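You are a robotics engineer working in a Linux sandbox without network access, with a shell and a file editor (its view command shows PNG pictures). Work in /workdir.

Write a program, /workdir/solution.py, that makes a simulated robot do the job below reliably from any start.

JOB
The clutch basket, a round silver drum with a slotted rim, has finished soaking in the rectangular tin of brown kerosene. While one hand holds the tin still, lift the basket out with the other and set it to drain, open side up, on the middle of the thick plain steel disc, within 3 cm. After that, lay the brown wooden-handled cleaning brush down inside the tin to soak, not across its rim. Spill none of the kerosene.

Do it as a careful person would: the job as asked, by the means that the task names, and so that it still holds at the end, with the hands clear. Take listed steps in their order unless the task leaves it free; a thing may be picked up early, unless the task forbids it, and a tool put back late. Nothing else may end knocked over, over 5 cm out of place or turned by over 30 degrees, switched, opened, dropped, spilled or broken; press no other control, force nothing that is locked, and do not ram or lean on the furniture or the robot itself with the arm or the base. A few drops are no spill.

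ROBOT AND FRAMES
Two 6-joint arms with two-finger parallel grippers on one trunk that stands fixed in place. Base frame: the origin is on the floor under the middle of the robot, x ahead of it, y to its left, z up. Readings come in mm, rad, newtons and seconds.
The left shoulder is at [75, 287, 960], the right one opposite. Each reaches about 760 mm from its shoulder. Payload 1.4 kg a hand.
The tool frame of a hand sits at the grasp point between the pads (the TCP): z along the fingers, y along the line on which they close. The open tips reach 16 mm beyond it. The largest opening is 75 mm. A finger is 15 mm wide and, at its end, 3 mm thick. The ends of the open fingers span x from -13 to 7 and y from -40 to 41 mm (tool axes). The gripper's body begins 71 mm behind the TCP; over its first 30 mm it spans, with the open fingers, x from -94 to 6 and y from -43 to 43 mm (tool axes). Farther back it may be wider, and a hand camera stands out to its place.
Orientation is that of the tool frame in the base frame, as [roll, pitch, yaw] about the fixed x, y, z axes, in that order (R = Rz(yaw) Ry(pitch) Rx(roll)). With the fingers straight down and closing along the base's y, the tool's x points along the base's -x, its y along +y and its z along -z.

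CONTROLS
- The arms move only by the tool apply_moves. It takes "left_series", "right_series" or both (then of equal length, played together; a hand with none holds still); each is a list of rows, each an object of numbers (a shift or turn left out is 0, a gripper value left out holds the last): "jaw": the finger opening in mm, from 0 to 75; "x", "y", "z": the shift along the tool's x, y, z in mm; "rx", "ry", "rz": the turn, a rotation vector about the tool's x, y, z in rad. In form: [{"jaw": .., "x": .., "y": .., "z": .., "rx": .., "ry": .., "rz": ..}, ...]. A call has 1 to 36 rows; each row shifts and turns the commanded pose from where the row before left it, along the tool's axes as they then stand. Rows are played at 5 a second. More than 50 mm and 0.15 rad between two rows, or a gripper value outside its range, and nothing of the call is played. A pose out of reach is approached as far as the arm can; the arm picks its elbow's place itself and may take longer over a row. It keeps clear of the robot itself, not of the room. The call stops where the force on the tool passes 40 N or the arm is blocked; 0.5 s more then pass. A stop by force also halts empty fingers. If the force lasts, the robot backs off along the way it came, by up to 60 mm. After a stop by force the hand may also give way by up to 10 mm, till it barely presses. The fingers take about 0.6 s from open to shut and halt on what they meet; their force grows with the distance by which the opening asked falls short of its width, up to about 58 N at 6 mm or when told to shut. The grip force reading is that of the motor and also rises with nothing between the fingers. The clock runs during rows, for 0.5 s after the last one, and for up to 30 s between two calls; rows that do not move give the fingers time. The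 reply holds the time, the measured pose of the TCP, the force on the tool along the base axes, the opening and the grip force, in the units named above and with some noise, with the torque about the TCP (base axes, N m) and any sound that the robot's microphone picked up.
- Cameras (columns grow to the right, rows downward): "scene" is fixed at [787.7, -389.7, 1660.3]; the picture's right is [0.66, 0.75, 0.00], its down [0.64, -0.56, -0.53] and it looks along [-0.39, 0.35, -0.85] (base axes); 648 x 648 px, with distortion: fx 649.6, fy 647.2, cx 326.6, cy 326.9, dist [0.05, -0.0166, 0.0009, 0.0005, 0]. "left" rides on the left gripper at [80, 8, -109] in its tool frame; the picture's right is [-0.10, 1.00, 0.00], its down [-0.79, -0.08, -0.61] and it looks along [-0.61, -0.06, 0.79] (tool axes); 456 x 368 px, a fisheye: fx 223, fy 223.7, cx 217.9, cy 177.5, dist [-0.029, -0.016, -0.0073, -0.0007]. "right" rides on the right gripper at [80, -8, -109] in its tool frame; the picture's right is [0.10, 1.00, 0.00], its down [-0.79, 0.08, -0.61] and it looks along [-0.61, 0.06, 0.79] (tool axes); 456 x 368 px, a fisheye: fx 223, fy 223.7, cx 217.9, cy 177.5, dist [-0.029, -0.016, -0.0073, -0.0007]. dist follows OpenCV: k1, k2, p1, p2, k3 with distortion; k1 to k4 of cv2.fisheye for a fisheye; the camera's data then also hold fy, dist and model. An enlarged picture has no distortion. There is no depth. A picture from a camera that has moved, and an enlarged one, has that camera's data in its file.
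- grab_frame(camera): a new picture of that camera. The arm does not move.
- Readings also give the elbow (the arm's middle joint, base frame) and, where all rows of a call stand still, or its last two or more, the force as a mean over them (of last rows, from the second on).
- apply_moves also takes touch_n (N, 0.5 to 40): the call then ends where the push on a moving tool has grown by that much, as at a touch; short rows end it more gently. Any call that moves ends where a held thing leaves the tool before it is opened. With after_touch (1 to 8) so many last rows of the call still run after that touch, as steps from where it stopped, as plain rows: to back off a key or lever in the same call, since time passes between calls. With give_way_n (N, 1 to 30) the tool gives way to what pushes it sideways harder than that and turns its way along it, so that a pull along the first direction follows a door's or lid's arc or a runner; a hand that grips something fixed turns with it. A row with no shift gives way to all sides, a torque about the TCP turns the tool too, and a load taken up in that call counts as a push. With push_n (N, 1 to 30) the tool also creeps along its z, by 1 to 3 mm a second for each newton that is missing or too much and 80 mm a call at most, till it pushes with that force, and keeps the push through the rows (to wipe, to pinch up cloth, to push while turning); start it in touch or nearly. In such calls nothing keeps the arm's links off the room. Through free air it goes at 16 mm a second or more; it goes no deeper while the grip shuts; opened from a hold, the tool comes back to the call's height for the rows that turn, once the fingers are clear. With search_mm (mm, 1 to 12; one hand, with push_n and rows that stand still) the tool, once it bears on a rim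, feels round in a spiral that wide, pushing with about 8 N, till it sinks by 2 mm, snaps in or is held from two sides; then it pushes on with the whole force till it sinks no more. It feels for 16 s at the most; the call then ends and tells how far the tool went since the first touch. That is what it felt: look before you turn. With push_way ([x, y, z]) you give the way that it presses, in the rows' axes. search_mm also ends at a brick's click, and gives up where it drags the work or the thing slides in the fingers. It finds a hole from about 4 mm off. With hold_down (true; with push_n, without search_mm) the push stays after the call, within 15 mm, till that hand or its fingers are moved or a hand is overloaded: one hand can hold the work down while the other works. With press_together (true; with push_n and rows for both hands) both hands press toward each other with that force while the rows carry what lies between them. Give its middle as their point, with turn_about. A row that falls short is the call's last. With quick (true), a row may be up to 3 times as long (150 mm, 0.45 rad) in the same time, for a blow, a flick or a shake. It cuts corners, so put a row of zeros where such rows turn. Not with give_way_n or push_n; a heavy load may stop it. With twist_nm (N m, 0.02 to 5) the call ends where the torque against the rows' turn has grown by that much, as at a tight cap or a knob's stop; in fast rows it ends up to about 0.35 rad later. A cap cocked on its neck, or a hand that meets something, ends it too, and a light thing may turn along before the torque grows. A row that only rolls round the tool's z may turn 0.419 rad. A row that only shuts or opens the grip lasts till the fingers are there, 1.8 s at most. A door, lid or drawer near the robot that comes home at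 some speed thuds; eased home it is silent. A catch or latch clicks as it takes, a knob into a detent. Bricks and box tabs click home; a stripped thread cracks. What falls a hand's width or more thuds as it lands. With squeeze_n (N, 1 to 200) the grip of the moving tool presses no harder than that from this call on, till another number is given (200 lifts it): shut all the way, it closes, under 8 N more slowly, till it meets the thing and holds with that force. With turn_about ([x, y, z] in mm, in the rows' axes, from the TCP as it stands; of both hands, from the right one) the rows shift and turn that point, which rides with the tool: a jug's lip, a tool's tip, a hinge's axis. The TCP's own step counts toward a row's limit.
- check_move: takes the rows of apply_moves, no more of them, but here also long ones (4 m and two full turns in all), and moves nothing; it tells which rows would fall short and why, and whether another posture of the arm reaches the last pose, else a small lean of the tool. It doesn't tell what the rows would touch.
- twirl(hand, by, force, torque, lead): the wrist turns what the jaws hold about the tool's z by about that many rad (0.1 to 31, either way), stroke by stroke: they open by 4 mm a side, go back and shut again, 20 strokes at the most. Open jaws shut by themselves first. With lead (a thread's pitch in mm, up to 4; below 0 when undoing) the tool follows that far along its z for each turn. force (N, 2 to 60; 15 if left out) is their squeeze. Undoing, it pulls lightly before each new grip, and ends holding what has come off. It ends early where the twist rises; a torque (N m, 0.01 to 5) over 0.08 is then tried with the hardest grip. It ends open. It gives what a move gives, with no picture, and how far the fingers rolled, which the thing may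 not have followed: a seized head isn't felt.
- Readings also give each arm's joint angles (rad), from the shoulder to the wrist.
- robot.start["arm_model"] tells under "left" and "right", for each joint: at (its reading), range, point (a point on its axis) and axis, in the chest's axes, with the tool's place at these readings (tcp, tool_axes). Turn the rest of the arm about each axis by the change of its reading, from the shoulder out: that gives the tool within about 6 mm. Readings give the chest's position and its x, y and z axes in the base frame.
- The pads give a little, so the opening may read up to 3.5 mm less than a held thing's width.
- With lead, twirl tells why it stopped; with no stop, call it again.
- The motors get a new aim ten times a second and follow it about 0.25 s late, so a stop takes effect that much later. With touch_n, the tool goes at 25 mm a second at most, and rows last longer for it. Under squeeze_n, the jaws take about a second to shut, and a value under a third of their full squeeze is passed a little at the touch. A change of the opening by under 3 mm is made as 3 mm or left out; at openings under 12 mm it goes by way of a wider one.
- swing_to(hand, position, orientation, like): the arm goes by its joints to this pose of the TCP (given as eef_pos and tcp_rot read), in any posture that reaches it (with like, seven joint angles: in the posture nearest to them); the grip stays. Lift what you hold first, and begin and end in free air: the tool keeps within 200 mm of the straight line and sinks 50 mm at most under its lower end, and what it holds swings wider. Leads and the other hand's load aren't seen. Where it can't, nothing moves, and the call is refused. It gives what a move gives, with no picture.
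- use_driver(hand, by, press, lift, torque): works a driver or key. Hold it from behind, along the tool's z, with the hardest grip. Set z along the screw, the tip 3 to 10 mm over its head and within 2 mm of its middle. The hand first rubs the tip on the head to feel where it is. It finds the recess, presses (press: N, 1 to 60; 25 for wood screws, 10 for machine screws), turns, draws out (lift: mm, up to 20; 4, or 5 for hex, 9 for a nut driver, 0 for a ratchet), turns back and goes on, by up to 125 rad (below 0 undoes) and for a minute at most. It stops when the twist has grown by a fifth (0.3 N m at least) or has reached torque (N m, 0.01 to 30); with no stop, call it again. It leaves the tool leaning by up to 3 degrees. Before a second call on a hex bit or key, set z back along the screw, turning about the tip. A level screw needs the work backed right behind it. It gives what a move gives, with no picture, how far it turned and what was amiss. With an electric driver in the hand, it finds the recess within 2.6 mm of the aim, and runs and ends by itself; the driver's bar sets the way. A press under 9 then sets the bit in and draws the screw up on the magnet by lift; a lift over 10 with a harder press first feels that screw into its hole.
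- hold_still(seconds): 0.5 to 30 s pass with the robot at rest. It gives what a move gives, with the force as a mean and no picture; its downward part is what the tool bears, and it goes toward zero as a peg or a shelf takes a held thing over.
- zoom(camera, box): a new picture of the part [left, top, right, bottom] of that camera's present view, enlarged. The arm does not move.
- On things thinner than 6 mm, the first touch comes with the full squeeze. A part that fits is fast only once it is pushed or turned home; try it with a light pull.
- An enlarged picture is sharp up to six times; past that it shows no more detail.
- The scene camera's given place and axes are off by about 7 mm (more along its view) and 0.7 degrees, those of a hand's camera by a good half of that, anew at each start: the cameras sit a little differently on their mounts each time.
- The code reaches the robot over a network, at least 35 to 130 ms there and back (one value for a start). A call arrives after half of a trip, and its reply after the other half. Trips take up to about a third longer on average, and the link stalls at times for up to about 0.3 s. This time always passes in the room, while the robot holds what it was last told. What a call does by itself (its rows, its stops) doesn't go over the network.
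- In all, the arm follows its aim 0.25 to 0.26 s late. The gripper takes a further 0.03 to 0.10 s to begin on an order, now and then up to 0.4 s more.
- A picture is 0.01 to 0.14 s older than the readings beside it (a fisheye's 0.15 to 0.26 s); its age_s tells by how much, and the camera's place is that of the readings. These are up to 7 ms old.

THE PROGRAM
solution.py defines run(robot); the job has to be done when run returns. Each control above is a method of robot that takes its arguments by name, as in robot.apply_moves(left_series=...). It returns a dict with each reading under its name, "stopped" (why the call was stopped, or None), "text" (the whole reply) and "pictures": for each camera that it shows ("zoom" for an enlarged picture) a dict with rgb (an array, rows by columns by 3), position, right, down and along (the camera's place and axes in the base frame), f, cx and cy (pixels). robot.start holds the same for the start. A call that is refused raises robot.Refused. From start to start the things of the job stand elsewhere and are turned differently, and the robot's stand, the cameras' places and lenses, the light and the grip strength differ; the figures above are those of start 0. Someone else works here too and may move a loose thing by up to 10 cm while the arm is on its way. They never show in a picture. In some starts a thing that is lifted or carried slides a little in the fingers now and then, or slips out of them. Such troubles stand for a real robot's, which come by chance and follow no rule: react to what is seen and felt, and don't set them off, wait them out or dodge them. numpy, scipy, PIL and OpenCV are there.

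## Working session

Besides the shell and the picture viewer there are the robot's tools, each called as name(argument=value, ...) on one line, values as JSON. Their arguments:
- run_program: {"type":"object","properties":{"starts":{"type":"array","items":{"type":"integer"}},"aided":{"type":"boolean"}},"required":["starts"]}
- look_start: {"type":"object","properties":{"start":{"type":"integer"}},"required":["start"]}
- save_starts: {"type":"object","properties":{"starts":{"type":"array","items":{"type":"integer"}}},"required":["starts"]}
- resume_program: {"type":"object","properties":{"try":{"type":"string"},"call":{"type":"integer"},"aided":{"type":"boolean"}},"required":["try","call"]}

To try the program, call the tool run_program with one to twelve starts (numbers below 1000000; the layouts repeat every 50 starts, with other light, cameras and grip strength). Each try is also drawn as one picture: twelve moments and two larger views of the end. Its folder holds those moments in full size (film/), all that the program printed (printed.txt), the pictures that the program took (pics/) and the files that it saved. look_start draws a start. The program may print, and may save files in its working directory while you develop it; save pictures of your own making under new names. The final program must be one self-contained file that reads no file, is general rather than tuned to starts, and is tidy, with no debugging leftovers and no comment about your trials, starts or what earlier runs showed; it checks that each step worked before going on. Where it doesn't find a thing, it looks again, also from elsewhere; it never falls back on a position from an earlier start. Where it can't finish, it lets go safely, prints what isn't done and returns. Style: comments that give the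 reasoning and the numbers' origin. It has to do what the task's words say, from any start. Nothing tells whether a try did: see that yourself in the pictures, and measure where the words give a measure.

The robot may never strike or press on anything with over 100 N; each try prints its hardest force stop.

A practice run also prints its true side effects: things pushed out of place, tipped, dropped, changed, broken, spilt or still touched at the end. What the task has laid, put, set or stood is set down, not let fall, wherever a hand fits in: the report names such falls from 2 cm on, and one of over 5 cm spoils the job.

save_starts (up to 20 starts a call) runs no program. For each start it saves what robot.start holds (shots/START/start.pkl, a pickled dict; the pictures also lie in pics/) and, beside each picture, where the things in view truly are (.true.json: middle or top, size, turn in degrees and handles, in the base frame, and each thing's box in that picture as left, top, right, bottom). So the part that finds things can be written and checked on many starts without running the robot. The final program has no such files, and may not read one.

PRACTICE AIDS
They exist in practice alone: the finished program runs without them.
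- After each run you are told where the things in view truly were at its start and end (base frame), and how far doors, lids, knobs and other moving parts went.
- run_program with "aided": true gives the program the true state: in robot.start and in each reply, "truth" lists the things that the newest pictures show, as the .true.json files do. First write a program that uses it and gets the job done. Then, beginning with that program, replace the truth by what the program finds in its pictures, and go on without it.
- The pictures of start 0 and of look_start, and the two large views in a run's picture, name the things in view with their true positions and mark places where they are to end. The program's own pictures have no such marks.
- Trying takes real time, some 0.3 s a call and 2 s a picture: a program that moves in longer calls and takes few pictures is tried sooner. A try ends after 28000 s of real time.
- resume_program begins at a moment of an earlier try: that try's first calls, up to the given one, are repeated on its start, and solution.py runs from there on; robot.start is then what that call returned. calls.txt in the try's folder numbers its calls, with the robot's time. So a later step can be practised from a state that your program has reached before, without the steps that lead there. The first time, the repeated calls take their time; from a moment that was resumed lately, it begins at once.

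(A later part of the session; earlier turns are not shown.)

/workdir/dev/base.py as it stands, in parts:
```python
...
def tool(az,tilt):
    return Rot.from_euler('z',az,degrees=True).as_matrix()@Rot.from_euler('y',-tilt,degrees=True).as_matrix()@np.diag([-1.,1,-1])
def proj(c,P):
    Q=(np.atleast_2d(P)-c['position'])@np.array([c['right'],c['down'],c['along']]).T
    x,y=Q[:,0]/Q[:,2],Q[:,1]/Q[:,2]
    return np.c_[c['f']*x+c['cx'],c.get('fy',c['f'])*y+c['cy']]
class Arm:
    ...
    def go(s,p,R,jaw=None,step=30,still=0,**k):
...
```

View /workdir/dev/a.png

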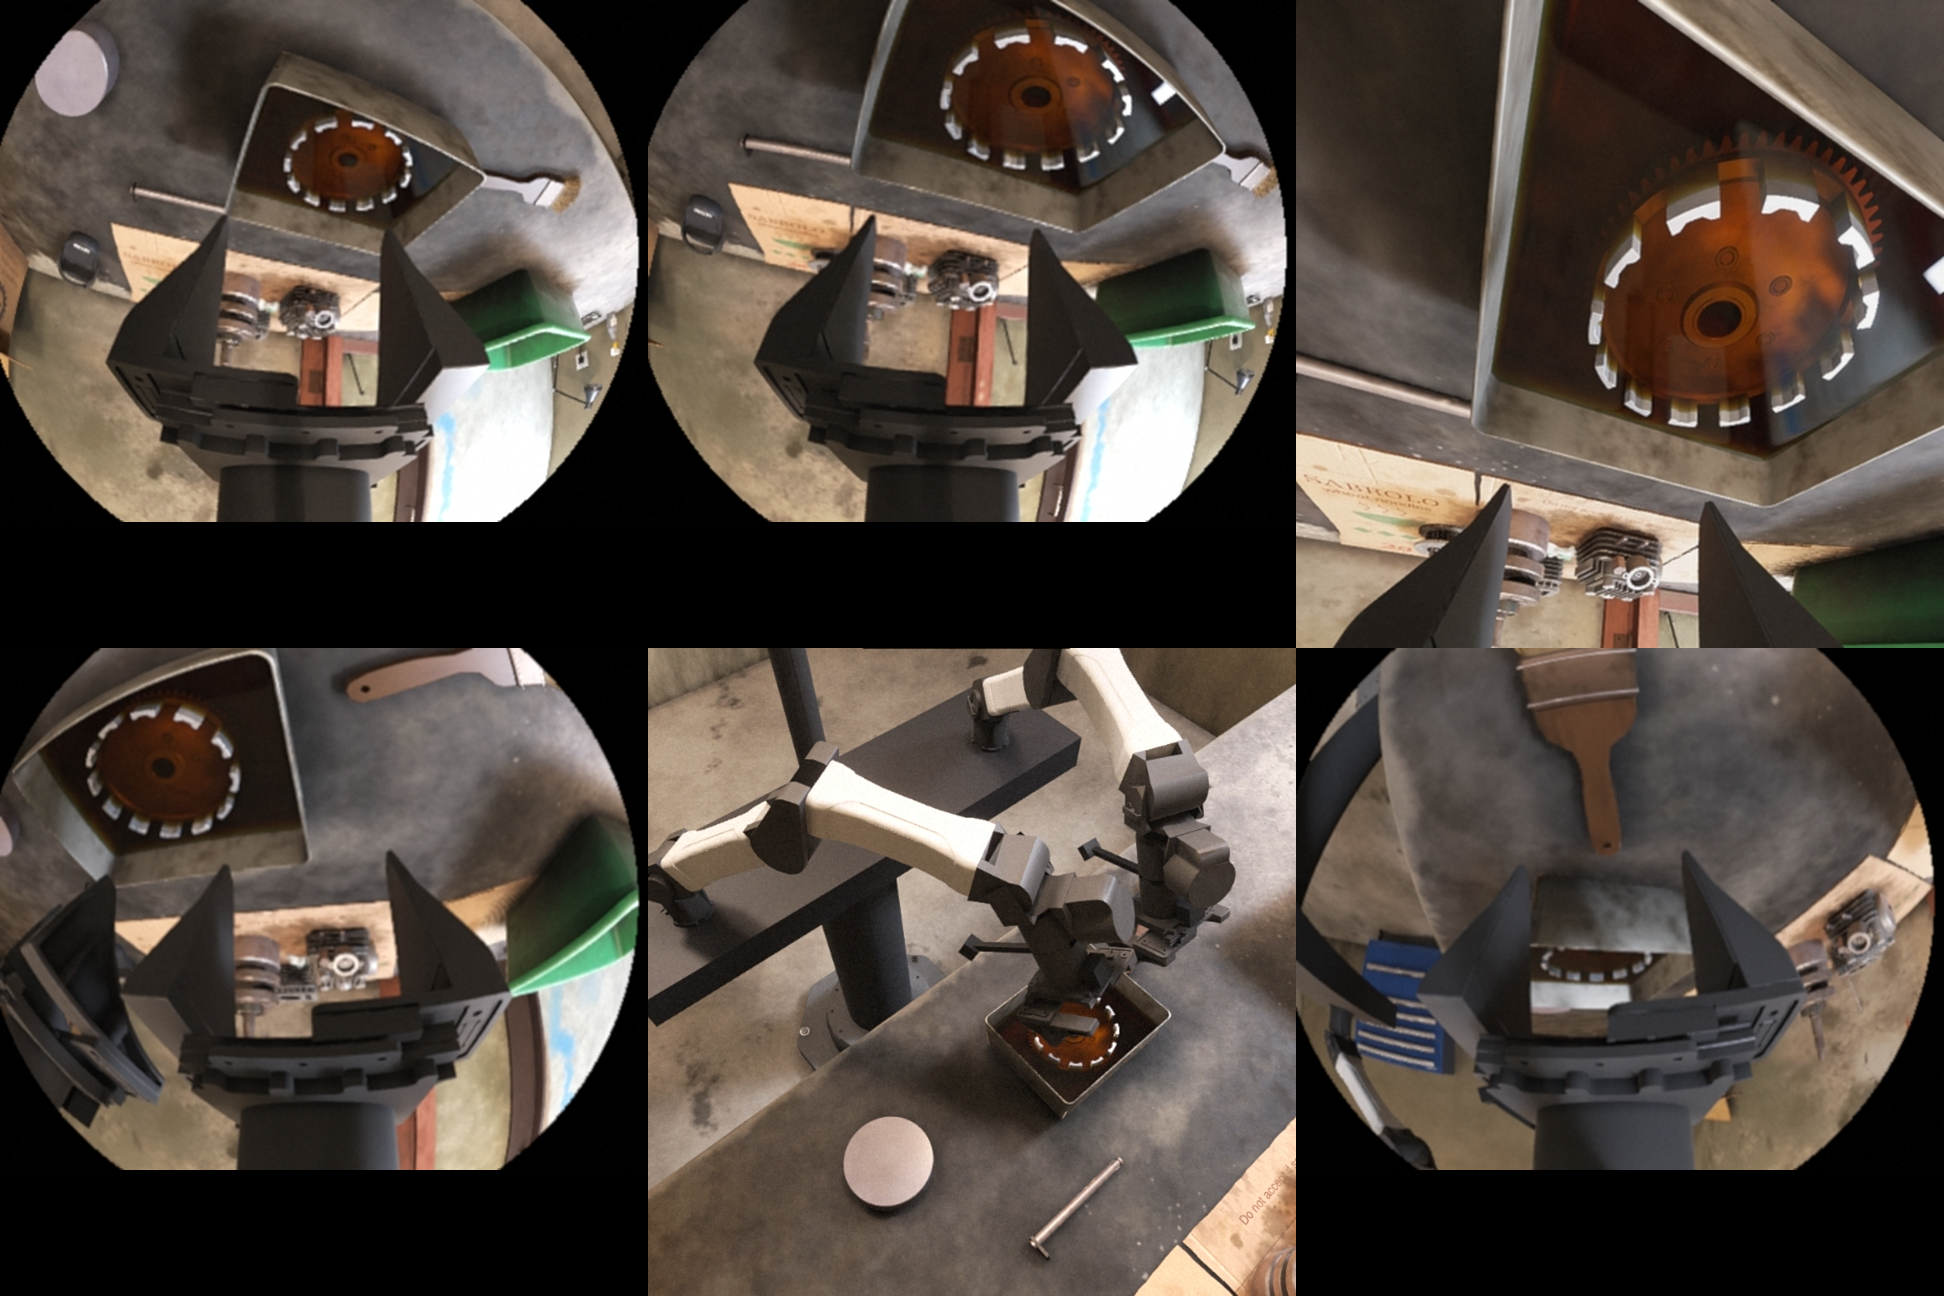

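```bash
cd /workdir; cat > dev/geo.py <<'E'
import numpy as np, cv2, json, pickle
from PIL import Image
from scipy.spatial.transform import Rotation as Rot
np.set_printoptions(precision=2,suppress=True,linewidth=170)
def load(f):
    c=json.load(open(f.replace('.png','.json')))
    c={k:(np.array(v) if isinstance(v,list) else v) for k,v in c.items()}
    c['rgb']=np.array(Image.open(f).convert('RGB'));return c
def proj(c,P):
    P=np.asarray(P,float)
    Q=(P-c['position'])@np.array([c['right'],c['down'],c['along']]).T
    X,Y,Z=Q[...,0],Q[...,1],Q[...,2]
    m=c.get('model')
    if m=='fisheye':
        r=np.hypot(X,Y)+1e-9;t=np.arctan2(r,Z);k=c['dist'];t2=t*t
        s=t*(1+t2*(k[0]+t2*(k[1]+t2*(k[2]+t2*k[3]))))/r;x,y=X*s,Y*s
    else:
        x,y=X/Z,Y/Z
        if m:
            k1,k2,p1,p2,k3=c['dist'];r=x*x+y*y;s=1+r*(k1+r*(k2+r*k3))
            x,y=x*s+2*p1*x*y+p2*(r+2*x*x),y*s+p1*(r+2*y*y)+2*p2*x*y
    return np.stack([c['f']*x+c['cx'],c.get('fy',c['f'])*y+c['cy']],-1)
def top(c,ctr,z,half,res,yaw=0):
    g=np.arange(-half,half,res);a,b=np.meshgrid(g,g);t=np.radians(yaw)
    P=np.stack([ctr[0]+a*np.cos(t)+b*np.sin(t),ctr[1]+a*np.sin(t)-b*np.cos(t),a*0+z],-1)
    u=proj(c,P).astype(np.float32)
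    return cv2.remap(c['rgb'],u[...,0],u[...,1],cv2.INTER_LINEAR)
def grid(im,half,res,step=10):
    im=im.copy()
    for v in range(-int(half//step)*step,half,step):
        k=int(round((v+half)/res))
        if 0<=k<im.shape[0]:
            col=(0,255,0) if v%50==0 else (0,160,255)
            im[k,::3]=col;im[::3,k]=col
    return im
E
python3 - <<'E'
import sys;sys.path.insert(0,'dev')
from geo import *
P='runs/004_start0/pics/'
a=grid(top(load(P+'001_zoom.png'),[560,20],807,80,.25),80,.25)
b=grid(top(load(P+'002_zoom.png'),[560,20],835,128,.4),128,.4)
c=grid(top(load(P+'003_zoom.png'),[501,243],773,128,.4,112),128,.4)
Image.fromarray(np.hstack([a,b,c])).save('dev/a.png')
E
```

```text
(no output)
```

View /workdir/dev/a.png

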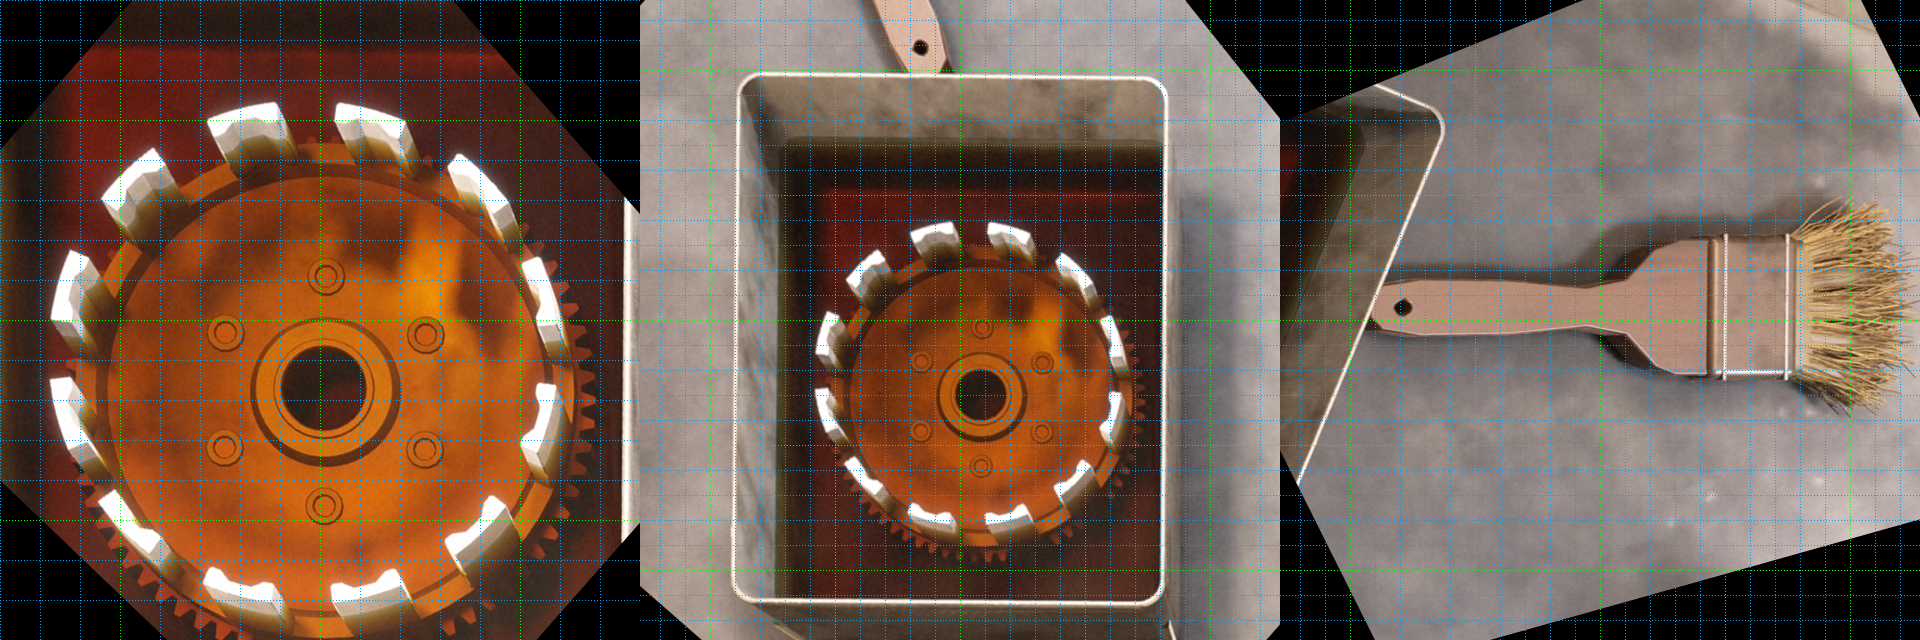

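```bash
cd /workdir; cat dev/base.py - > solution.py <<'E'
def run(robot):
    T={t['name'].split()[-1]:np.array(t['centre']) for t in robot.start['truth']}
    c=T['tin'];log=[]
    R=Arm(robot,'right');L=Arm(robot,'left')
    def shot(A):
        r=robot.grab_frame(camera=A.h)
        log.append(dict(hand=A.h,pic=r['pictures'][A.h],read={k:v for k,v in A.last.items() if k not in('text','pictures')},cmd=(A.p,A.R)))
    def at(dx,dy,z): return np.array([c[0]+dx,c[1]+dy,z])
    L.go([280,250,1020],tool(0,0))
    R.go([300,-150,1000],tool(0,0),still=2);shot(R)
    for d,az,t in (((-130,-90,950),15,20),((-80,-70,920),15,30),((-30,-60,890),15,32),((15,-57,860),15,34),((-15,-57,860),-15,34),((-15,-57,890),-15,40),((-60,-57,900),-40,34),((-60,-57,900),45,34),((-80,-70,920),15,30)):
        R.go(at(*d),tool(az,t),still=2);shot(R)
    R.go([T['disc'][0]-30,T['disc'][1],900],tool(0,25),still=2);shot(R)
    R.go([T['disc'][0],T['disc'][1]-59,850],tool(0,30),still=2);shot(R)
    R.go([250,-300,1000],tool(0,0))
    for d,az,t in (((-130,130,950),-15,10),((-70,105,900),0,20),((-30,105,870),0,26),((-60,70,920),-55,20),((-25,40,880),-60,28),((-25,40,860),-60,34),((-80,190,880),-30,15),((-70,105,900),0,20)):
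        L.go(at(*d),tool(az,t),still=2);shot(L)
    for j in (45,30,10,0):
        L.go(L.p,L.R,jaw=j,still=3);shot(L)
    r=robot.zoom(camera='left',box=[160,100,270,190]);log.append(dict(hand='zoom',pic=r['pictures']['zoom']))
    pickle.dump(dict(log=log,T=T,start={k:v for k,v in robot.start.items() if k!='pictures'}),open('log.pkl','wb'))
E
```

```text
(no output)
```

run_program(starts=[0,4,9,17], aided=true)

```text
start 0: the program ran to its end; ended at 50 s after 51 calls; force stops 0; side effects: none; picture: runs/005_start0/film.png
truly, at the start (base frame, mm): clutch basket middle [560.0, 20.0, 785.0], turned -90.0 degrees; kerosene wash tin middle [560.0, 20.0, 797.0], turned -90.0 degrees; steel anvil disc middle [532.0, -298.0, 773.0], turned -87.0 degrees; cleaning brush middle [501.0, 243.0, 767.0], turned 112.0 degrees
truly, at the end (base frame, mm): clutch basket middle [560.0, 20.0, 785.0], turned -90.0 degrees; kerosene wash tin middle [560.0, 20.0, 797.0], turned -90.0 degrees; steel anvil disc middle [532.0, -298.0, 773.0], turned -87.0 degrees; cleaning brush middle [501.0, 243.0, 767.0], turned 112.0 degrees; gear shift shaft middle [739.0, -143.0, 766.0], turned -90.0 degrees
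truly, parts that move: main bearing ring turns from 0 (shut) to 360 (open) degrees: 0 at the start, 0 to 0 on the way, 0 at the end; connecting rod turns from 0 (shut) to 360 (open) degrees: 0 at the start, 0 to 0 on the way, 0 at the end; lower bearing ring turns from 0 (shut) to 360 (open) degrees: 0 at the start, 0 to 0 on the way, 0 at the end
.8 -0.5  2.1] rot [ 0.45  0.12 -0.42] F [0.1, 0.0, 0.3] None []
right t 7.2 cmd [480. -50. 920.] err [-0.6  0.8  8. ] rot [ 0.73 -0.13 -0.19] F [-0.4, 0.0, 1.3] None []
right t 8.6 cmd [530. -40. 890.] err [-3.3 -1.   2.8] rot [ 0.18  0.02 -0.3 ] F [-6.1, -2.9, -0.9] None []
right t 10.0 cmd [575. -37. 860.] err [-1.7  1.   6.3] rot [ 0.04 -0.44 -0.12] F [-1.5, -0.5, 0.7] None []
right t 12.1 cmd [545. -37. 860.] err [-0.4 -1.6  2.1] rot [ 0.17 -0.02  0.3 ] F [-2.3, -2.0, -1.0] None []
right t 13.3 cmd [545. -37. 890.] err [-2.2  0.3 -6.8] rot [-0.03  0.85 -0.02] F [4.7, 3.0, 0.6] None []
right t 15.2 cmd [500. -37. 900.] err [-0.7 -0.6  4.3] rot [ 0.33 -0.02  0.38] F [-2.9, -3.2, -0.6] None []
right t 18.9 cmd [500. -37. 900.] err [-2.   0.4 -4.6] rot [-0.54  0.3  -0.22] F [-3.0, -0.5, -0.1] None []
right t 20.9 cmd [480. -50. 920.] err [-1.1 -1.  -6.9] rot [-0.3   0.79  0.57] F [1.5, -0.1, -0.8] None []
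right t 23.7 cmd [ 502. -298.  900.] err [ 0.2 -0.3  2.1] rot [-0.08 -0.38 -0.24] F [-4.8, 0.7, -1.6] None []
right t 25.4 cmd [ 532. -357.  850.] err [0.8 1.4 4.8] rot [-0.02 -0.31 -0.22] F [-1.1, 0.0, 1.5] None []
right t 28.2 cmd [ 250. -300. 1000.] err [ 1.   1.1 -1.2] rot [0.26 0.   0.44] F [-1.0, -2.0, -1.6] None []
left t 30.5 cmd [430. 150. 950.] err [-2.9  1.1  1.9] rot [-0.1   0.41  0.38] F [-2.9, 1.3, -1.3] None []
left t 32.2 cmd [490. 125. 900.] err [-2.3  2.4  3.4] rot [-0.03  0.69 -0.33] F [-4.1, 2.8, -1.4] None []
left t 33.6 cmd [530. 125. 870.] err [-1.  -2.6  6.9] rot [-0.75 -0.47 -0.28] F [-2.0, -0.4, 1.0] None []
left t 36.4 cmd [500.  90. 920.] err [0.4 2.3 3. ] rot [-0.12 -0.32  0.66] F [-7.3, 2.4, -1.6] None []
left t 38.0 cmd [535.  60. 880.] err [-2.1  1.4  4.3] rot [0.45 0.22 0.51] F [-6.7, 2.5, -0.5] None []
left t 39.3 cmd [535.  60. 860.] err [ -3.   -0.7 -11.2] rot [ 1.01  1.28 -0.19] F [5.1, -2.6, -0.7] None []
left t 41.5 cmd [480. 210. 880.] err [ 0.5 -2.1 -5.5] rot [-0.08  0.37 -0.47] F [4.7, -0.6, -0.8] None []
left t 43.5 cmd [490. 125. 900.] err [-0.7  0.9  0.9] rot [-0.57 -0.4  -0.53] F [-3.8, 2.7, -1.0] None []
left t 45.1 cmd [490. 125. 900.] err [0.1 0.5 1.1] rot [-0.68 -0.4  -0.27] F [-5.1, 2.6, -1.4] None []
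left t 46.8 cmd [490. 125. 900.] err [0.  0.3 1.1] rot [-0.68 -0.4  -0.27] F [-2.6, 2.3, -1.2] None []
left t 48.4 cmd [490. 125. 900.] err [0.2 0.6 1.1] rot [-0.68 -0.4  -0.27] F [-3.4, 1.8, -0.6] None []
left t 50.0 cmd [490. 125. 900.] err [0.1 0.3 1.1] rot [-0.68 -0.4  -0.27] F [-1.8, 1.6, -0.2] None []

start 4: the program ran to its end; ended at 49 s after 51 calls; force stops 0; side effects: none; picture: runs/005_start4/film.png
truly, at the start (base frame, mm): clutch basket middle [510.0, 70.0, 785.0], turned -90.0 degrees; kerosene wash tin middle [510.0, 70.0, 797.0], turned -90.0 degrees; steel anvil disc middle [364.0, -166.0, 773.0], turned -16.0 degrees; cleaning brush middle [504.0, 306.0, 767.0], turned -6.0 degrees; gear shift shaft middle [689.0, -92.0, 766.0], turned -90.0 degrees
truly, at the end (base frame, mm): clutch basket middle [510.0, 70.0, 785.0], turned -90.0 degrees; kerosene wash tin middle [510.0, 70.0, 797.0], turned -90.0 degrees; steel anvil disc middle [364.0, -166.0, 773.0], turned -16.0 degrees; cleaning brush middle [504.0, 306.0, 767.0], turned -6.0 degrees; gear shift shaft middle [689.0, -92.0, 766.0], turned -90.0 degrees
truly, parts that move: main bearing ring turns from 0 (shut) to 360 (open) degrees: 0 at the start, 0 to 0 on the way, 0 at the end; lower bearing ring turns from 0 (shut) to 360 (open) degrees: 0 at the start, 0 to 0 on the way, 0 at the end; connecting rod turns from 0 (shut) to 360 (open) degrees: 0 at the start, 0 to 0 on the way, 0 at the end
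1.4 -1.   2. ] rot [ 0.27  0.37 -0.34] F [-2.3, -1.2, -0.3] None []
right t 7.7 cmd [430.   0. 920.] err [-1.9  2.5  6.3] rot [ 0.8   0.01 -0.08] F [-1.3, 0.5, 1.3] None []
right t 9.1 cmd [480.  10. 890.] err [-0.5  0.9  4.1] rot [ 0.34 -0.41 -0.16] F [0.8, 1.9, 0.8] None []
right t 10.6 cmd [525.  13. 860.] err [-0.5  0.6  4.1] rot [ 0.1  -0.48 -0.26] F [-0.4, 1.2, -0.3] None []
right t 12.6 cmd [495.  13. 860.] err [ 0.9 -1.   3.7] rot [ 0.46 -0.22  0.01] F [-5.1, -5.4, -0.3] None []
right t 13.8 cmd [495.  13. 890.] err [ -1.   -1.4 -10.2] rot [-0.4   1.18 -0.16] F [3.4, 2.5, -1.4] None []
right t 15.7 cmd [450.  13. 900.] err [ 0.8 -2.5  3.4] rot [ 0.18 -0.27  0.13] F [-4.0, -6.4, -0.5] None []
right t 19.3 cmd [450.  13. 900.] err [-1.1  0.  -5.6] rot [-0.66  0.35 -0.25] F [1.2, 1.4, -1.2] None []
right t 21.4 cmd [430.   0. 920.] err [-0.1 -2.6 -5.7] rot [-0.38  0.7   0.4 ] F [0.8, -0.8, -2.0] None []
right t 23.8 cmd [ 334. -166.  900.] err [2.3 0.5 0.8] rot [-0.39 -0.1   0.02] F [3.2, 4.0, 0.5] None []
right t 25.5 cmd [ 364. -225.  850.] err [1.6 0.9 3.8] rot [ 0.03 -0.6   0.05] F [0.2, 0.7, 2.4] None []
right t 27.5 cmd [ 250. -300. 1000.] err [-0.9  0.7 -1.4] rot [-0.21  0.4  -0.02] F [-2.3, -1.2, -2.8] None []
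left t 29.5 cmd [380. 200. 950.] err [-2.7  1.9  1.2] rot [-0.39  0.19  0.51] F [-4.4, 0.8, -0.6] None []
left t 31.1 cmd [440. 175. 900.] err [2.  0.4 5.7] rot [-0.36 -0.28 -0.34] F [0.6, 0.7, 1.8] None []
left t 32.6 cmd [480. 175. 870.] err [-0.2 -3.   5.6] rot [-0.54 -0.19 -0.06] F [-1.1, -1.0, 1.9] None []
left t 35.4 cmd [450. 140. 920.] err [-0.2  1.2  1.8] rot [-0.07 -0.29  0.66] F [-4.3, 1.9, -1.7] None []
left t 37.1 cmd [485. 110. 880.] err [0.1 1.4 4.1] rot [ 0.25 -0.24  0.5 ] F [-2.7, 1.2, 0.6] None []
left t 38.3 cmd [485. 110. 860.] err [ 0.   0.5 -4.6] rot [0.33 0.39 0.09] F [4.9, -2.0, 0.1] None []
left t 40.6 cmd [430. 260. 880.] err [ 1.5 -2.2 -4.5] rot [-0.22  0.25 -0.6 ] F [4.4, 0.1, -1.2] None []
left t 42.6 cmd [440. 175. 900.] err [-1.3 -0.6 -0.8] rot [-0.19  0.12 -0.28] F [-3.5, 2.3, -0.5] None []
left t 44.2 cmd [440. 175. 900.] err [-0.8 -0.6 -0.4] rot [-0.3   0.12 -0.14] F [-3.5, 1.4, -0.6] None []
left t 45.9 cmd [440. 175. 900.] err [-0.6 -0.6  0. ] rot [-0.41  0.12 -0.18] F [-4.1, 1.4, -0.5] None []
left t 47.5 cmd [440. 175. 900.] err [-0.5 -0.4  0. ] rot [-0.19  0.   -0.09] F [-0.6, 0.5, 0.1] None []
left t 49.2 cmd [440. 175. 900.] err [-0.4 -0.2  0.1] rot [-0.19  0.   -0.09] F [-1.5, 1.3, -0.3] None []

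start 9: the program ran to its end; ended at 52 s after 51 calls; force stops 0; side effects: none; picture: runs/005_start9/film.png
truly, at the start (base frame, mm): clutch basket middle [560.0, -30.0, 785.0], turned -90.0 degrees; kerosene wash tin middle [560.0, -30.0, 797.0], turned -90.0 degrees; steel anvil disc middle [569.0, -414.0, 773.0], turned -135.0 degrees; cleaning brush middle [590.0, 191.0, 767.0], turned 1.0 degrees
truly, at the end (base frame, mm): clutch basket middle [560.0, -30.0, 785.0], turned -90.0 degrees; kerosene wash tin middle [560.0, -30.0, 797.0], turned -90.0 degrees; steel anvil disc middle [569.0, -414.0, 773.0], turned -135.0 degrees; cleaning brush middle [590.0, 191.0, 767.0], turned 1.0 degrees; gear shift shaft middle [739.0, -193.0, 766.0], turned -90.0 degrees
truly, parts that move: main bearing ring turns from 0 (shut) to 360 (open) degrees: 0 at the start, 0 to 0 on the way, 0 at the end; lower bearing ring turns from 0 (shut) to 360 (open) degrees: 0 at the start, 0 to 0 on the way, 0 at the end; connecting rod turns from 0 (shut) to 360 (open) degrees: 0 at the start, 0 to 0 on the way, 0 at the end
[-4.2  0.9  1.6] rot [0.01 0.3  0.02] F [-4.9, -2.1, -0.9] None []
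right t 6.9 cmd [ 480. -100.  920.] err [-0.6  1.9  5.9] rot [ 0.46 -0.08  0.18] F [-1.7, -0.5, 1.6] None []
right t 8.4 cmd [530. -90. 890.] err [-3.5  0.8  2.4] rot [ 0.12  0.24 -0.3 ] F [-6.4, -1.9, -0.2] None []
right t 9.8 cmd [575. -87. 860.] err [-0.5  1.1  5.6] rot [ 0.03 -0.2  -0.31] F [-6.6, -2.0, 0.2] None []
right t 11.9 cmd [545. -87. 860.] err [-0.5 -1.4 -6.8] rot [-0.21  0.79  0.14] F [4.3, 2.4, -1.0] None []
right t 13.2 cmd [545. -87. 890.] err [-0.6  0.5 -5.7] rot [ 0.06  0.82 -0.12] F [4.0, 2.2, -0.1] None []
right t 15.0 cmd [500. -87. 900.] err [-0.3 -1.2  3.8] rot [ 0.47 -0.44  0.24] F [-4.0, -3.8, 0.3] None []
right t 18.7 cmd [500. -87. 900.] err [-1.7 -0.1 -2.5] rot [-0.06 -0.18 -0.22] F [-3.3, 0.0, -1.3] None []
right t 20.8 cmd [ 480. -100.  920.] err [-0.7 -2.2 -8.4] rot [-0.2   0.87  0.  ] F [1.6, -0.1, -1.5] None []
right t 24.0 cmd [ 539. -414.  900.] err [0.9 1.  2.3] rot [-0.34 -0.61 -0.37] F [-5.2, 1.7, -2.1] None []
right t 25.6 cmd [ 569. -473.  850.] err [-0.4  3.3  3.8] rot [ 0.03 -0.02 -0.36] F [-3.3, 2.3, 0.1] None []
right t 29.1 cmd [ 250. -300. 1000.] err [1.7 0.7 0.9] rot [ 0.32 -0.11  0.21] F [2.2, -1.5, 1.1] None []
left t 31.7 cmd [430. 100. 950.] err [-1.5 -0.3  2.8] rot [-0.36 -0.11  0.36] F [-5.3, 3.2, -1.3] None []
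left t 33.4 cmd [490.  75. 900.] err [-0.2  0.9  1.9] rot [-0.09  0.23 -0.24] F [2.0, -0.5, 0.2] None []
left t 34.8 cmd [530.  75. 870.] err [-1.3 -4.1  5.5] rot [-0.6  -0.01 -0.03] F [-4.5, 1.5, -0.7] None []
left t 37.7 cmd [500.  40. 920.] err [1.2 3.2 3.9] rot [-0.09 -0.76  0.69] F [-7.5, 4.0, -1.7] None []
left t 39.3 cmd [535.  10. 880.] err [-0.4  0.3  4.8] rot [-0.07 -0.14  0.36] F [-2.0, 1.2, -0.1] None []
left t 40.6 cmd [535.  10. 860.] err [-3.  -0.1 -9.9] rot [ 1.05  0.97 -0.23] F [6.6, -3.7, 0.1] None []
left t 42.9 cmd [480. 160. 880.] err [ 1.5 -0.9 -6.1] rot [ 0.18  0.48 -0.6 ] F [5.4, -2.3, -0.6] None []
left t 44.9 cmd [490.  75. 900.] err [-0.1  2.2  1.6] rot [-0.57 -0.11 -0.3 ] F [-5.2, 3.8, -0.9] None []
left t 46.6 cmd [490.  75. 900.] err [0.3 2.4 1.7] rot [-0.41 -0.28 -0.24] F [-2.0, 1.2, -0.7] None []
left t 48.2 cmd [490.  75. 900.] err [0.2 2.4 1.8] rot [-0.3   0.   -0.32] F [-4.9, 3.6, -1.0] None []
left t 49.9 cmd [490.  75. 900.] err [1.3 2.  1.9] rot [-0.46 -0.28 -0.26] F [2.0, -0.2, 1.5] None []
left t 51.4 cmd [490.  75. 900.] err [0.3 2.  1.7] rot [-0.3  -0.11 -0.32] F [-1.8, 2.1, 0.3] None []

start 17: the program ran to its end; ended at 50 s after 51 calls; force stops 0; side effects: none; picture: runs/005_start17/film.png
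truly, at the start (base frame, mm): clutch basket middle [560.0, 20.0, 785.0], turned -90.0 degrees; kerosene wash tin middle [560.0, 20.0, 797.0], turned -90.0 degrees; steel anvil disc middle [622.0, -260.0, 773.0], turned -130.0 degrees; cleaning brush middle [460.0, 300.0, 767.0], turned 2.0 degrees
truly, at the end (base frame, mm): clutch basket middle [560.0, 20.0, 785.0], turned -90.0 degrees; kerosene wash tin middle [560.0, 20.0, 797.0], turned -90.0 degrees; steel anvil disc middle [622.0, -260.0, 773.0], turned -130.0 degrees; cleaning brush middle [460.0, 300.0, 767.0], turned 2.0 degrees; gear shift shaft middle [739.0, -143.0, 766.0], turned -90.0 degrees
truly, parts that move: main bearing ring turns from 0 (shut) to 360 (open) degrees: 0 at the start, 0 to 0 on the way, 0 at the end; lower bearing ring turns from 0 (shut) to 360 (open) degrees: 0 at the start, 0 to 0 on the way, 0 at the end; connecting rod turns from 0 (shut) to 360 (open) degrees: 0 at the start, 0 to 0 on the way, 0 at the end
950.] err [-2.4  0.8  2.5] rot [ 0.49  0.37 -0.38] F [-0.6, -1.6, -0.1] None []
right t 6.6 cmd [480. -50. 920.] err [-1.4 -0.5  9.3] rot [ 0.63 -0.33 -0.11] F [0.5, 1.0, 1.8] None []
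right t 8.1 cmd [530. -40. 890.] err [-2.1 -0.9  5.3] rot [-0.1   0.06 -0.23] F [-5.7, -3.0, -0.5] None []
right t 9.5 cmd [575. -37. 860.] err [1.5 0.6 6.7] rot [-0.02 -0.22 -0.18] F [-3.9, -1.6, -0.1] None []
right t 11.5 cmd [545. -37. 860.] err [ 1.   0.3 -0.7] rot [0.22 0.14 0.3 ] F [-3.0, -2.4, -1.1] None []
right t 12.8 cmd [545. -37. 890.] err [-0.1 -1.3 -9.1] rot [-0.24  0.9  -0.2 ] F [2.5, 2.8, -0.7] None []
right t 14.6 cmd [500. -37. 900.] err [ 2.2 -0.5  4.2] rot [ 0.25 -0.18  0.13] F [-4.1, -3.2, -1.0] None []
right t 18.3 cmd [500. -37. 900.] err [-1.3  0.4 -5.1] rot [-0.3   0.54 -0.16] F [-1.1, -1.4, -2.1] None []
right t 20.4 cmd [480. -50. 920.] err [ 0.6 -0.3 -6.3] rot [-0.11  0.72  0.15] F [0.9, 0.0, -0.7] None []
right t 23.0 cmd [ 592. -260.  900.] err [-0.2 -0.9  4.7] rot [-0.19 -0.73 -0.47] F [-6.7, 0.2, -1.5] None []
right t 24.6 cmd [ 622. -319.  850.] err [1.5 0.4 8.9] rot [-0.18 -0.19 -0.19] F [-2.2, 0.7, 1.6] None []
right t 28.1 cmd [ 250. -300. 1000.] err [2.4 1.8 1. ] rot [ 0.09 -0.29  0.09] F [4.7, 0.1, 2.7] None []
left t 30.5 cmd [430. 150. 950.] err [-1.4  3.4  0. ] rot [-0.23  0.39  0.64] F [-9.1, 3.6, -2.9] None []
left t 32.1 cmd [490. 125. 900.] err [-0.5  0.1  4.1] rot [-0.46  0.29 -0.37] F [-3.5, 1.3, 0.6] None []
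left t 33.5 cmd [530. 125. 870.] err [ 0.8 -2.3  9. ] rot [-0.8  -0.53 -0.19] F [0.5, -0.5, 2.1] None []
left t 36.4 cmd [500.  90. 920.] err [1.7 1.4 1.1] rot [-0.06 -0.41  0.42] F [-5.9, 2.4, -1.4] None []
left t 38.0 cmd [535.  60. 880.] err [-1.1  2.1  4.1] rot [0.29 0.26 0.45] F [-5.2, 1.8, -0.2] None []
left t 39.2 cmd [535.  60. 860.] err [ -2.6   0.5 -13.1] rot [ 0.93  1.52 -0.17] F [5.7, -2.2, -0.7] None []
left t 41.5 cmd [480. 210. 880.] err [ 1.3 -2.2 -6.7] rot [-0.27  0.15 -0.71] F [3.8, -0.8, 0.4] None []
left t 43.5 cmd [490. 125. 900.] err [0.8 1.2 1.7] rot [-0.46 -0.28 -0.15] F [-1.7, 0.6, -0.4] None []
left t 45.1 cmd [490. 125. 900.] err [1.  1.6 1.6] rot [-0.46 -0.28 -0.15] F [-4.5, 2.7, -0.3] None []
left t 46.8 cmd [490. 125. 900.] err [0.9 1.3 1.6] rot [-0.46 -0.28 -0.26] F [-3.2, 2.3, -1.3] None []
left t 48.5 cmd [490. 125. 900.] err [1.  1.4 1.6] rot [-0.46 -0.28 -0.15] F [-2.6, 1.6, -0.9] None []
left t 50.1 cmd [490. 125. 900.] err [1.1 1.3 1.7] rot [-0.46 -0.28 -0.15] F [-4.0, 3.3, -0.6] None []
```

```bash
cd /workdir; python3 - <<'E'
import sys;sys.path.insert(0,'dev')
from geo import *
rows=[]
for s,idx in ((4,(1,2,4,13)),(9,(3,5,11,16)),(17,(2,14,17,24))):
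    d=pickle.load(open(f'runs/005_start{s}/log.pkl','rb'))
    rows.append(np.hstack([d['log'][i]['pic']['rgb'][:260] for i in idx]))
Image.fromarray(np.vstack(rows)).save('dev/a.png')
E
```

```text
(no output)
```

View /workdir/dev/a.png

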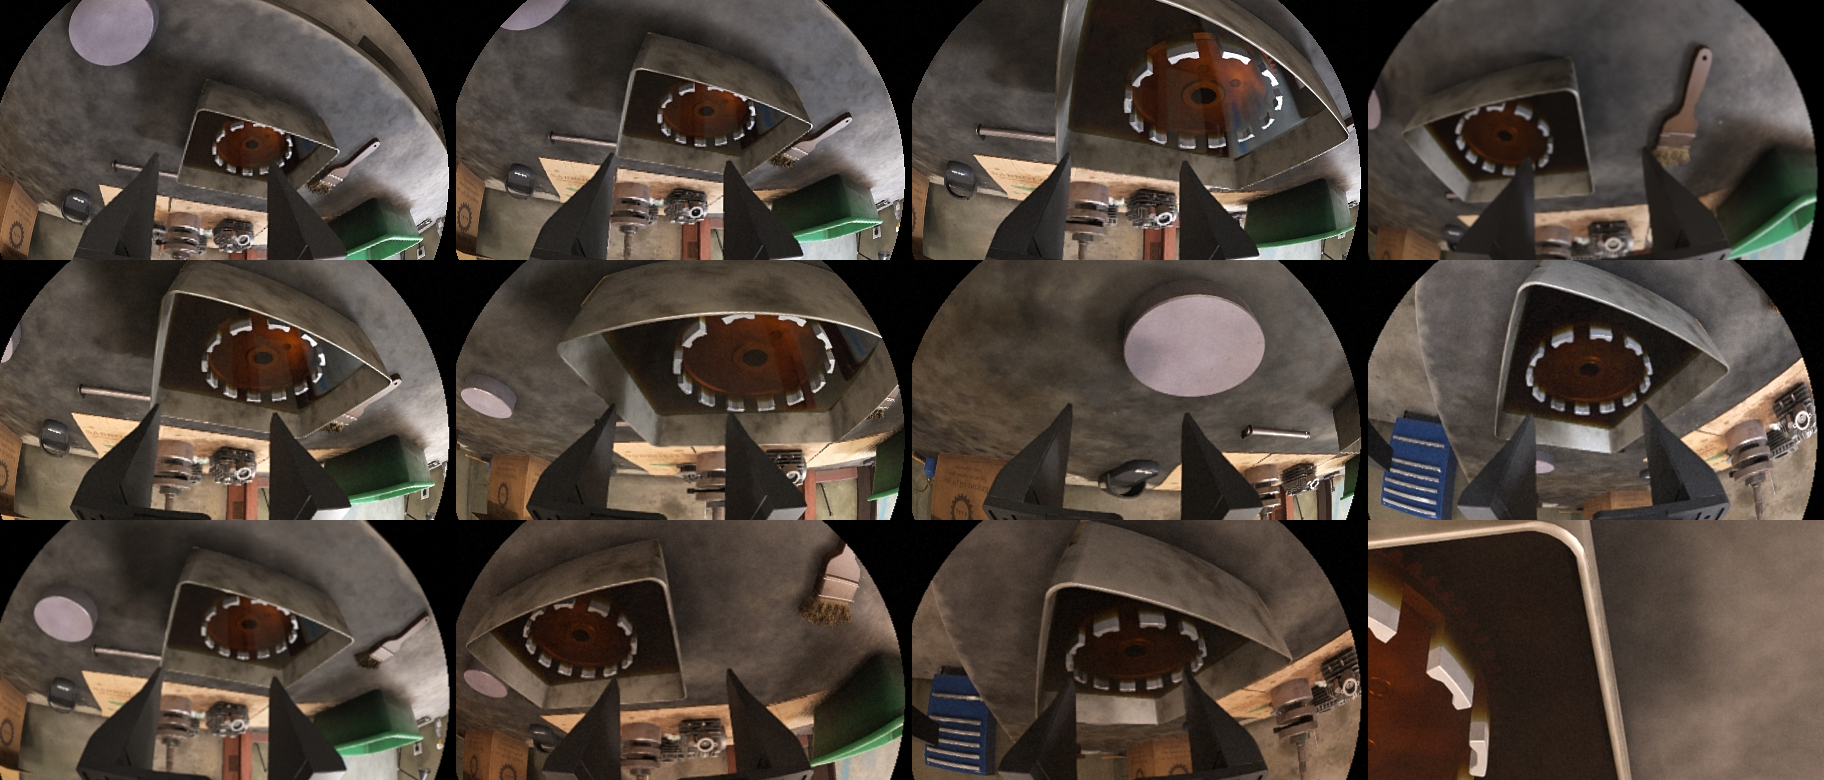

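```bash
cd /workdir; cat > dev/fit.py <<'E'
from geo import *
from scipy import ndimage as ndi
def rim():
    P=[];N=[];a,b,r=85.3,105.3,9
    for sx in(-1,1):
        for y in np.linspace(-b+r,b-r,25): P.append((sx*a,y,835));N.append((sx,0,0))
        for x in np.linspace(-a+r,a-r,21): P.append((x,sx*b,835));N.append((0,sx,0))
        for sy in(-1,1): P.append((sx*(a-r*.293),sy*(b-r*.293),835));N.append((sx*.707,sy*.707,0))
    return np.array(P,float),np.array(N,float)
def tabs():
    P=[];N=[]
    for k in range(12):
        t0=np.radians(15+30*k)
        for d in(-6,0,6):
            t=t0+np.radians(d);u=np.array([np.cos(t),np.sin(t),0])
            P.append(u*61.5+[0,0,807]);N.append(u)
            P.append(u*(57 if d else 56.5)+[0,0,807]);N.append(-u)
        for s in(-1,1):
            t=t0+s*np.radians(8.5);u=np.array([np.cos(t),np.sin(t),0]);v=s*np.array([-u[1],u[0],0])
            for z in (807,805): P.append(u*59.3+[0,0,z]);N.append(v)
    return np.array(P),np.array(N)
def sample(im,u):
    return cv2.remap(im,u[...,0].astype(np.float32),u[...,1].astype(np.float32),cv2.INTER_LINEAR,borderMode=cv2.BORDER_REPLICATE)
def icp(pic,G,P,N,ridge,piv,x0,sig,ranges=(12,9,6,4,3,2,2)):
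    x=x0.copy()
    def warp(x,Q): return (Q-piv)@Rot.from_rotvec(x[3:]).as_matrix().T+piv+x[:3]
    Tn=np.cross(N,[0,0,1.])
    for K in ranges:
        u=proj(pic,warp(x,P));t=proj(pic,warp(x,P+Tn*.5))-u;m=proj(pic,warp(x,P+N*.5))-u
        n=np.c_[t[:,1],-t[:,0]];n/=np.linalg.norm(n,axis=1)[:,None];n*=np.sign((n*m).sum(1))[:,None]
        o=np.arange(-K-2.5,K+2.6,.5)
        S=sample(G,u[:,None]+o[None,:,None]*n[:,None])
        mid=S[:,5:-5]
        edge=S[:,3:-7]-S[:,7:-3]
        rid=np.minimum(mid-S[:,:-10],mid-S[:,10:])*1.5+.25*np.abs(edge)
        r=np.where(ridge[:,None],rid,edge);oo=o[5:-5]
        r=r*np.exp(-.5*(oo/(1.2*K))**2)
        k=r.argmax(1);i=np.arange(len(k));best=r[i,k]
        kk=np.clip(k,1,len(oo)-2);a,b,c=r[i,kk-1],r[i,kk],r[i,kk+1]
        d=oo[kk]+.5*np.clip((a-c)/(2*(a-2*b+c)-1e-6),-1,1)
        ok=(u[:,0]>3)&(u[:,1]>3)&(u[:,0]<G.shape[1]-4)&(u[:,1]<G.shape[0]-4)
        w0=np.clip(best/.3,0,1)*ok
        J=np.stack([((proj(pic,warp(x+e,P))-u)*n).sum(1)/e.sum() for e in np.diag([.5]*3+[.002]*3)],1)
        dx=np.zeros(6)
        for it in range(4):
            res=d-J@dx;w=w0/(1+(res/(K/4))**2)**2/max(.7,K/4)**2/3
            H=J.T@(J*w[:,None])+np.diag(1/sig**2)
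            dx=np.linalg.solve(H,J.T@(w*d)-x/sig**2)
        x+=dx
    res=d-J@dx
    return x,(w0*np.exp(-(res/1.)**2)).sum()/ok.sum(),np.sqrt(np.diag(np.linalg.inv(H))),proj(pic,warp(x,P)),w0*np.exp(-(res/1.)**2)
def fit_tin(pic,c,tcp):
    G=cv2.GaussianBlur(np.log(pic['rgb'][...,1:].mean(2).astype(np.float32)+20),(0,0),.7)
    c=np.array([c[0],c[1],0]);P1,N1=rim();P2,N2=tabs();P1+=c;P2+=c
    v=pic['position']-P2;v/=np.linalg.norm(v,axis=1)[:,None]
    X=P2+v*((836-P2[:,2])/v[:,2])[:,None]-c
    k=((v*N2).sum(1)<.1)&(abs(X[:,0])<80)&(abs(X[:,1])<100)
    P=np.r_[P1,P2[k]];N=np.r_[N1,N2[k]];ridge=np.arange(len(P))<len(P1)
    sig=np.array([10,10,10,.08,.08,.08]);rng=np.random.default_rng(0)
    R=[icp(pic,G,P,N,ridge,tcp,rng.normal(size=6)*sig*.6*(i>0),sig) for i in range(30)]
    R.sort(key=lambda r:-r[1])
    return icp(pic,G,P,N,ridge,tcp,R[0][0],sig,(3,2,2)),sum(r[1]>R[0][1]*.85 for r in R)
if __name__=='__main__':
    import sys,time
    ims=[]
    for s in sys.argv[1:]:
        d=pickle.load(open(f'runs/005_start{s}/log.pkl','rb'));out=[]
        for i,l in enumerate(d['log'][:21]):
            if i in(0,10,11):continue
            h=l['hand'];tcp=np.array(l['read'][h+'_eef_pos']);Rt=Rot.from_euler('xyz',l['read'][h+'_tcp_rot']).as_matrix()
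            (x,sc,sd,u,w),n=fit_tin(l['pic'],d['T']['tin'],tcp)
            print(s,i,h[0],'true-read',(-x[:3]).round(1),np.degrees(-x[3:]).round(1),'tool',np.degrees(-x[3:]@Rt).round(1),f'sc {sc:.2f} n {n}',sd[:3].max().round(1),np.degrees(sd[3:].max()).round(1))
            im=l['pic']['rgb'][:230].copy()
            for p,ww in zip(u,w): cv2.circle(im,(int(round(p[0])),int(round(p[1]))),0,(0,255,0) if ww>.3 else (255,0,0),-1)
            ims.append(im)
    Image.fromarray(np.vstack([np.hstack(ims[k:k+4]) for k in range(0,16,4)])).save('dev/a.png')
E
time PYTHONPATH=dev python3 dev/fit.py 4 9
```

```text
Traceback (most recent call last):
  File "/workdir/dev/fit.py", line 1, in <module>
    from geo import *
  File "/workdir/dev/geo.py", line 1, in <module>
    import numpy as np, cv2, json, pickle
ModuleNotFoundError: No module named 'cv2'

real	0m0.089s
user	0m0.115s
sys	0m0.016s
```

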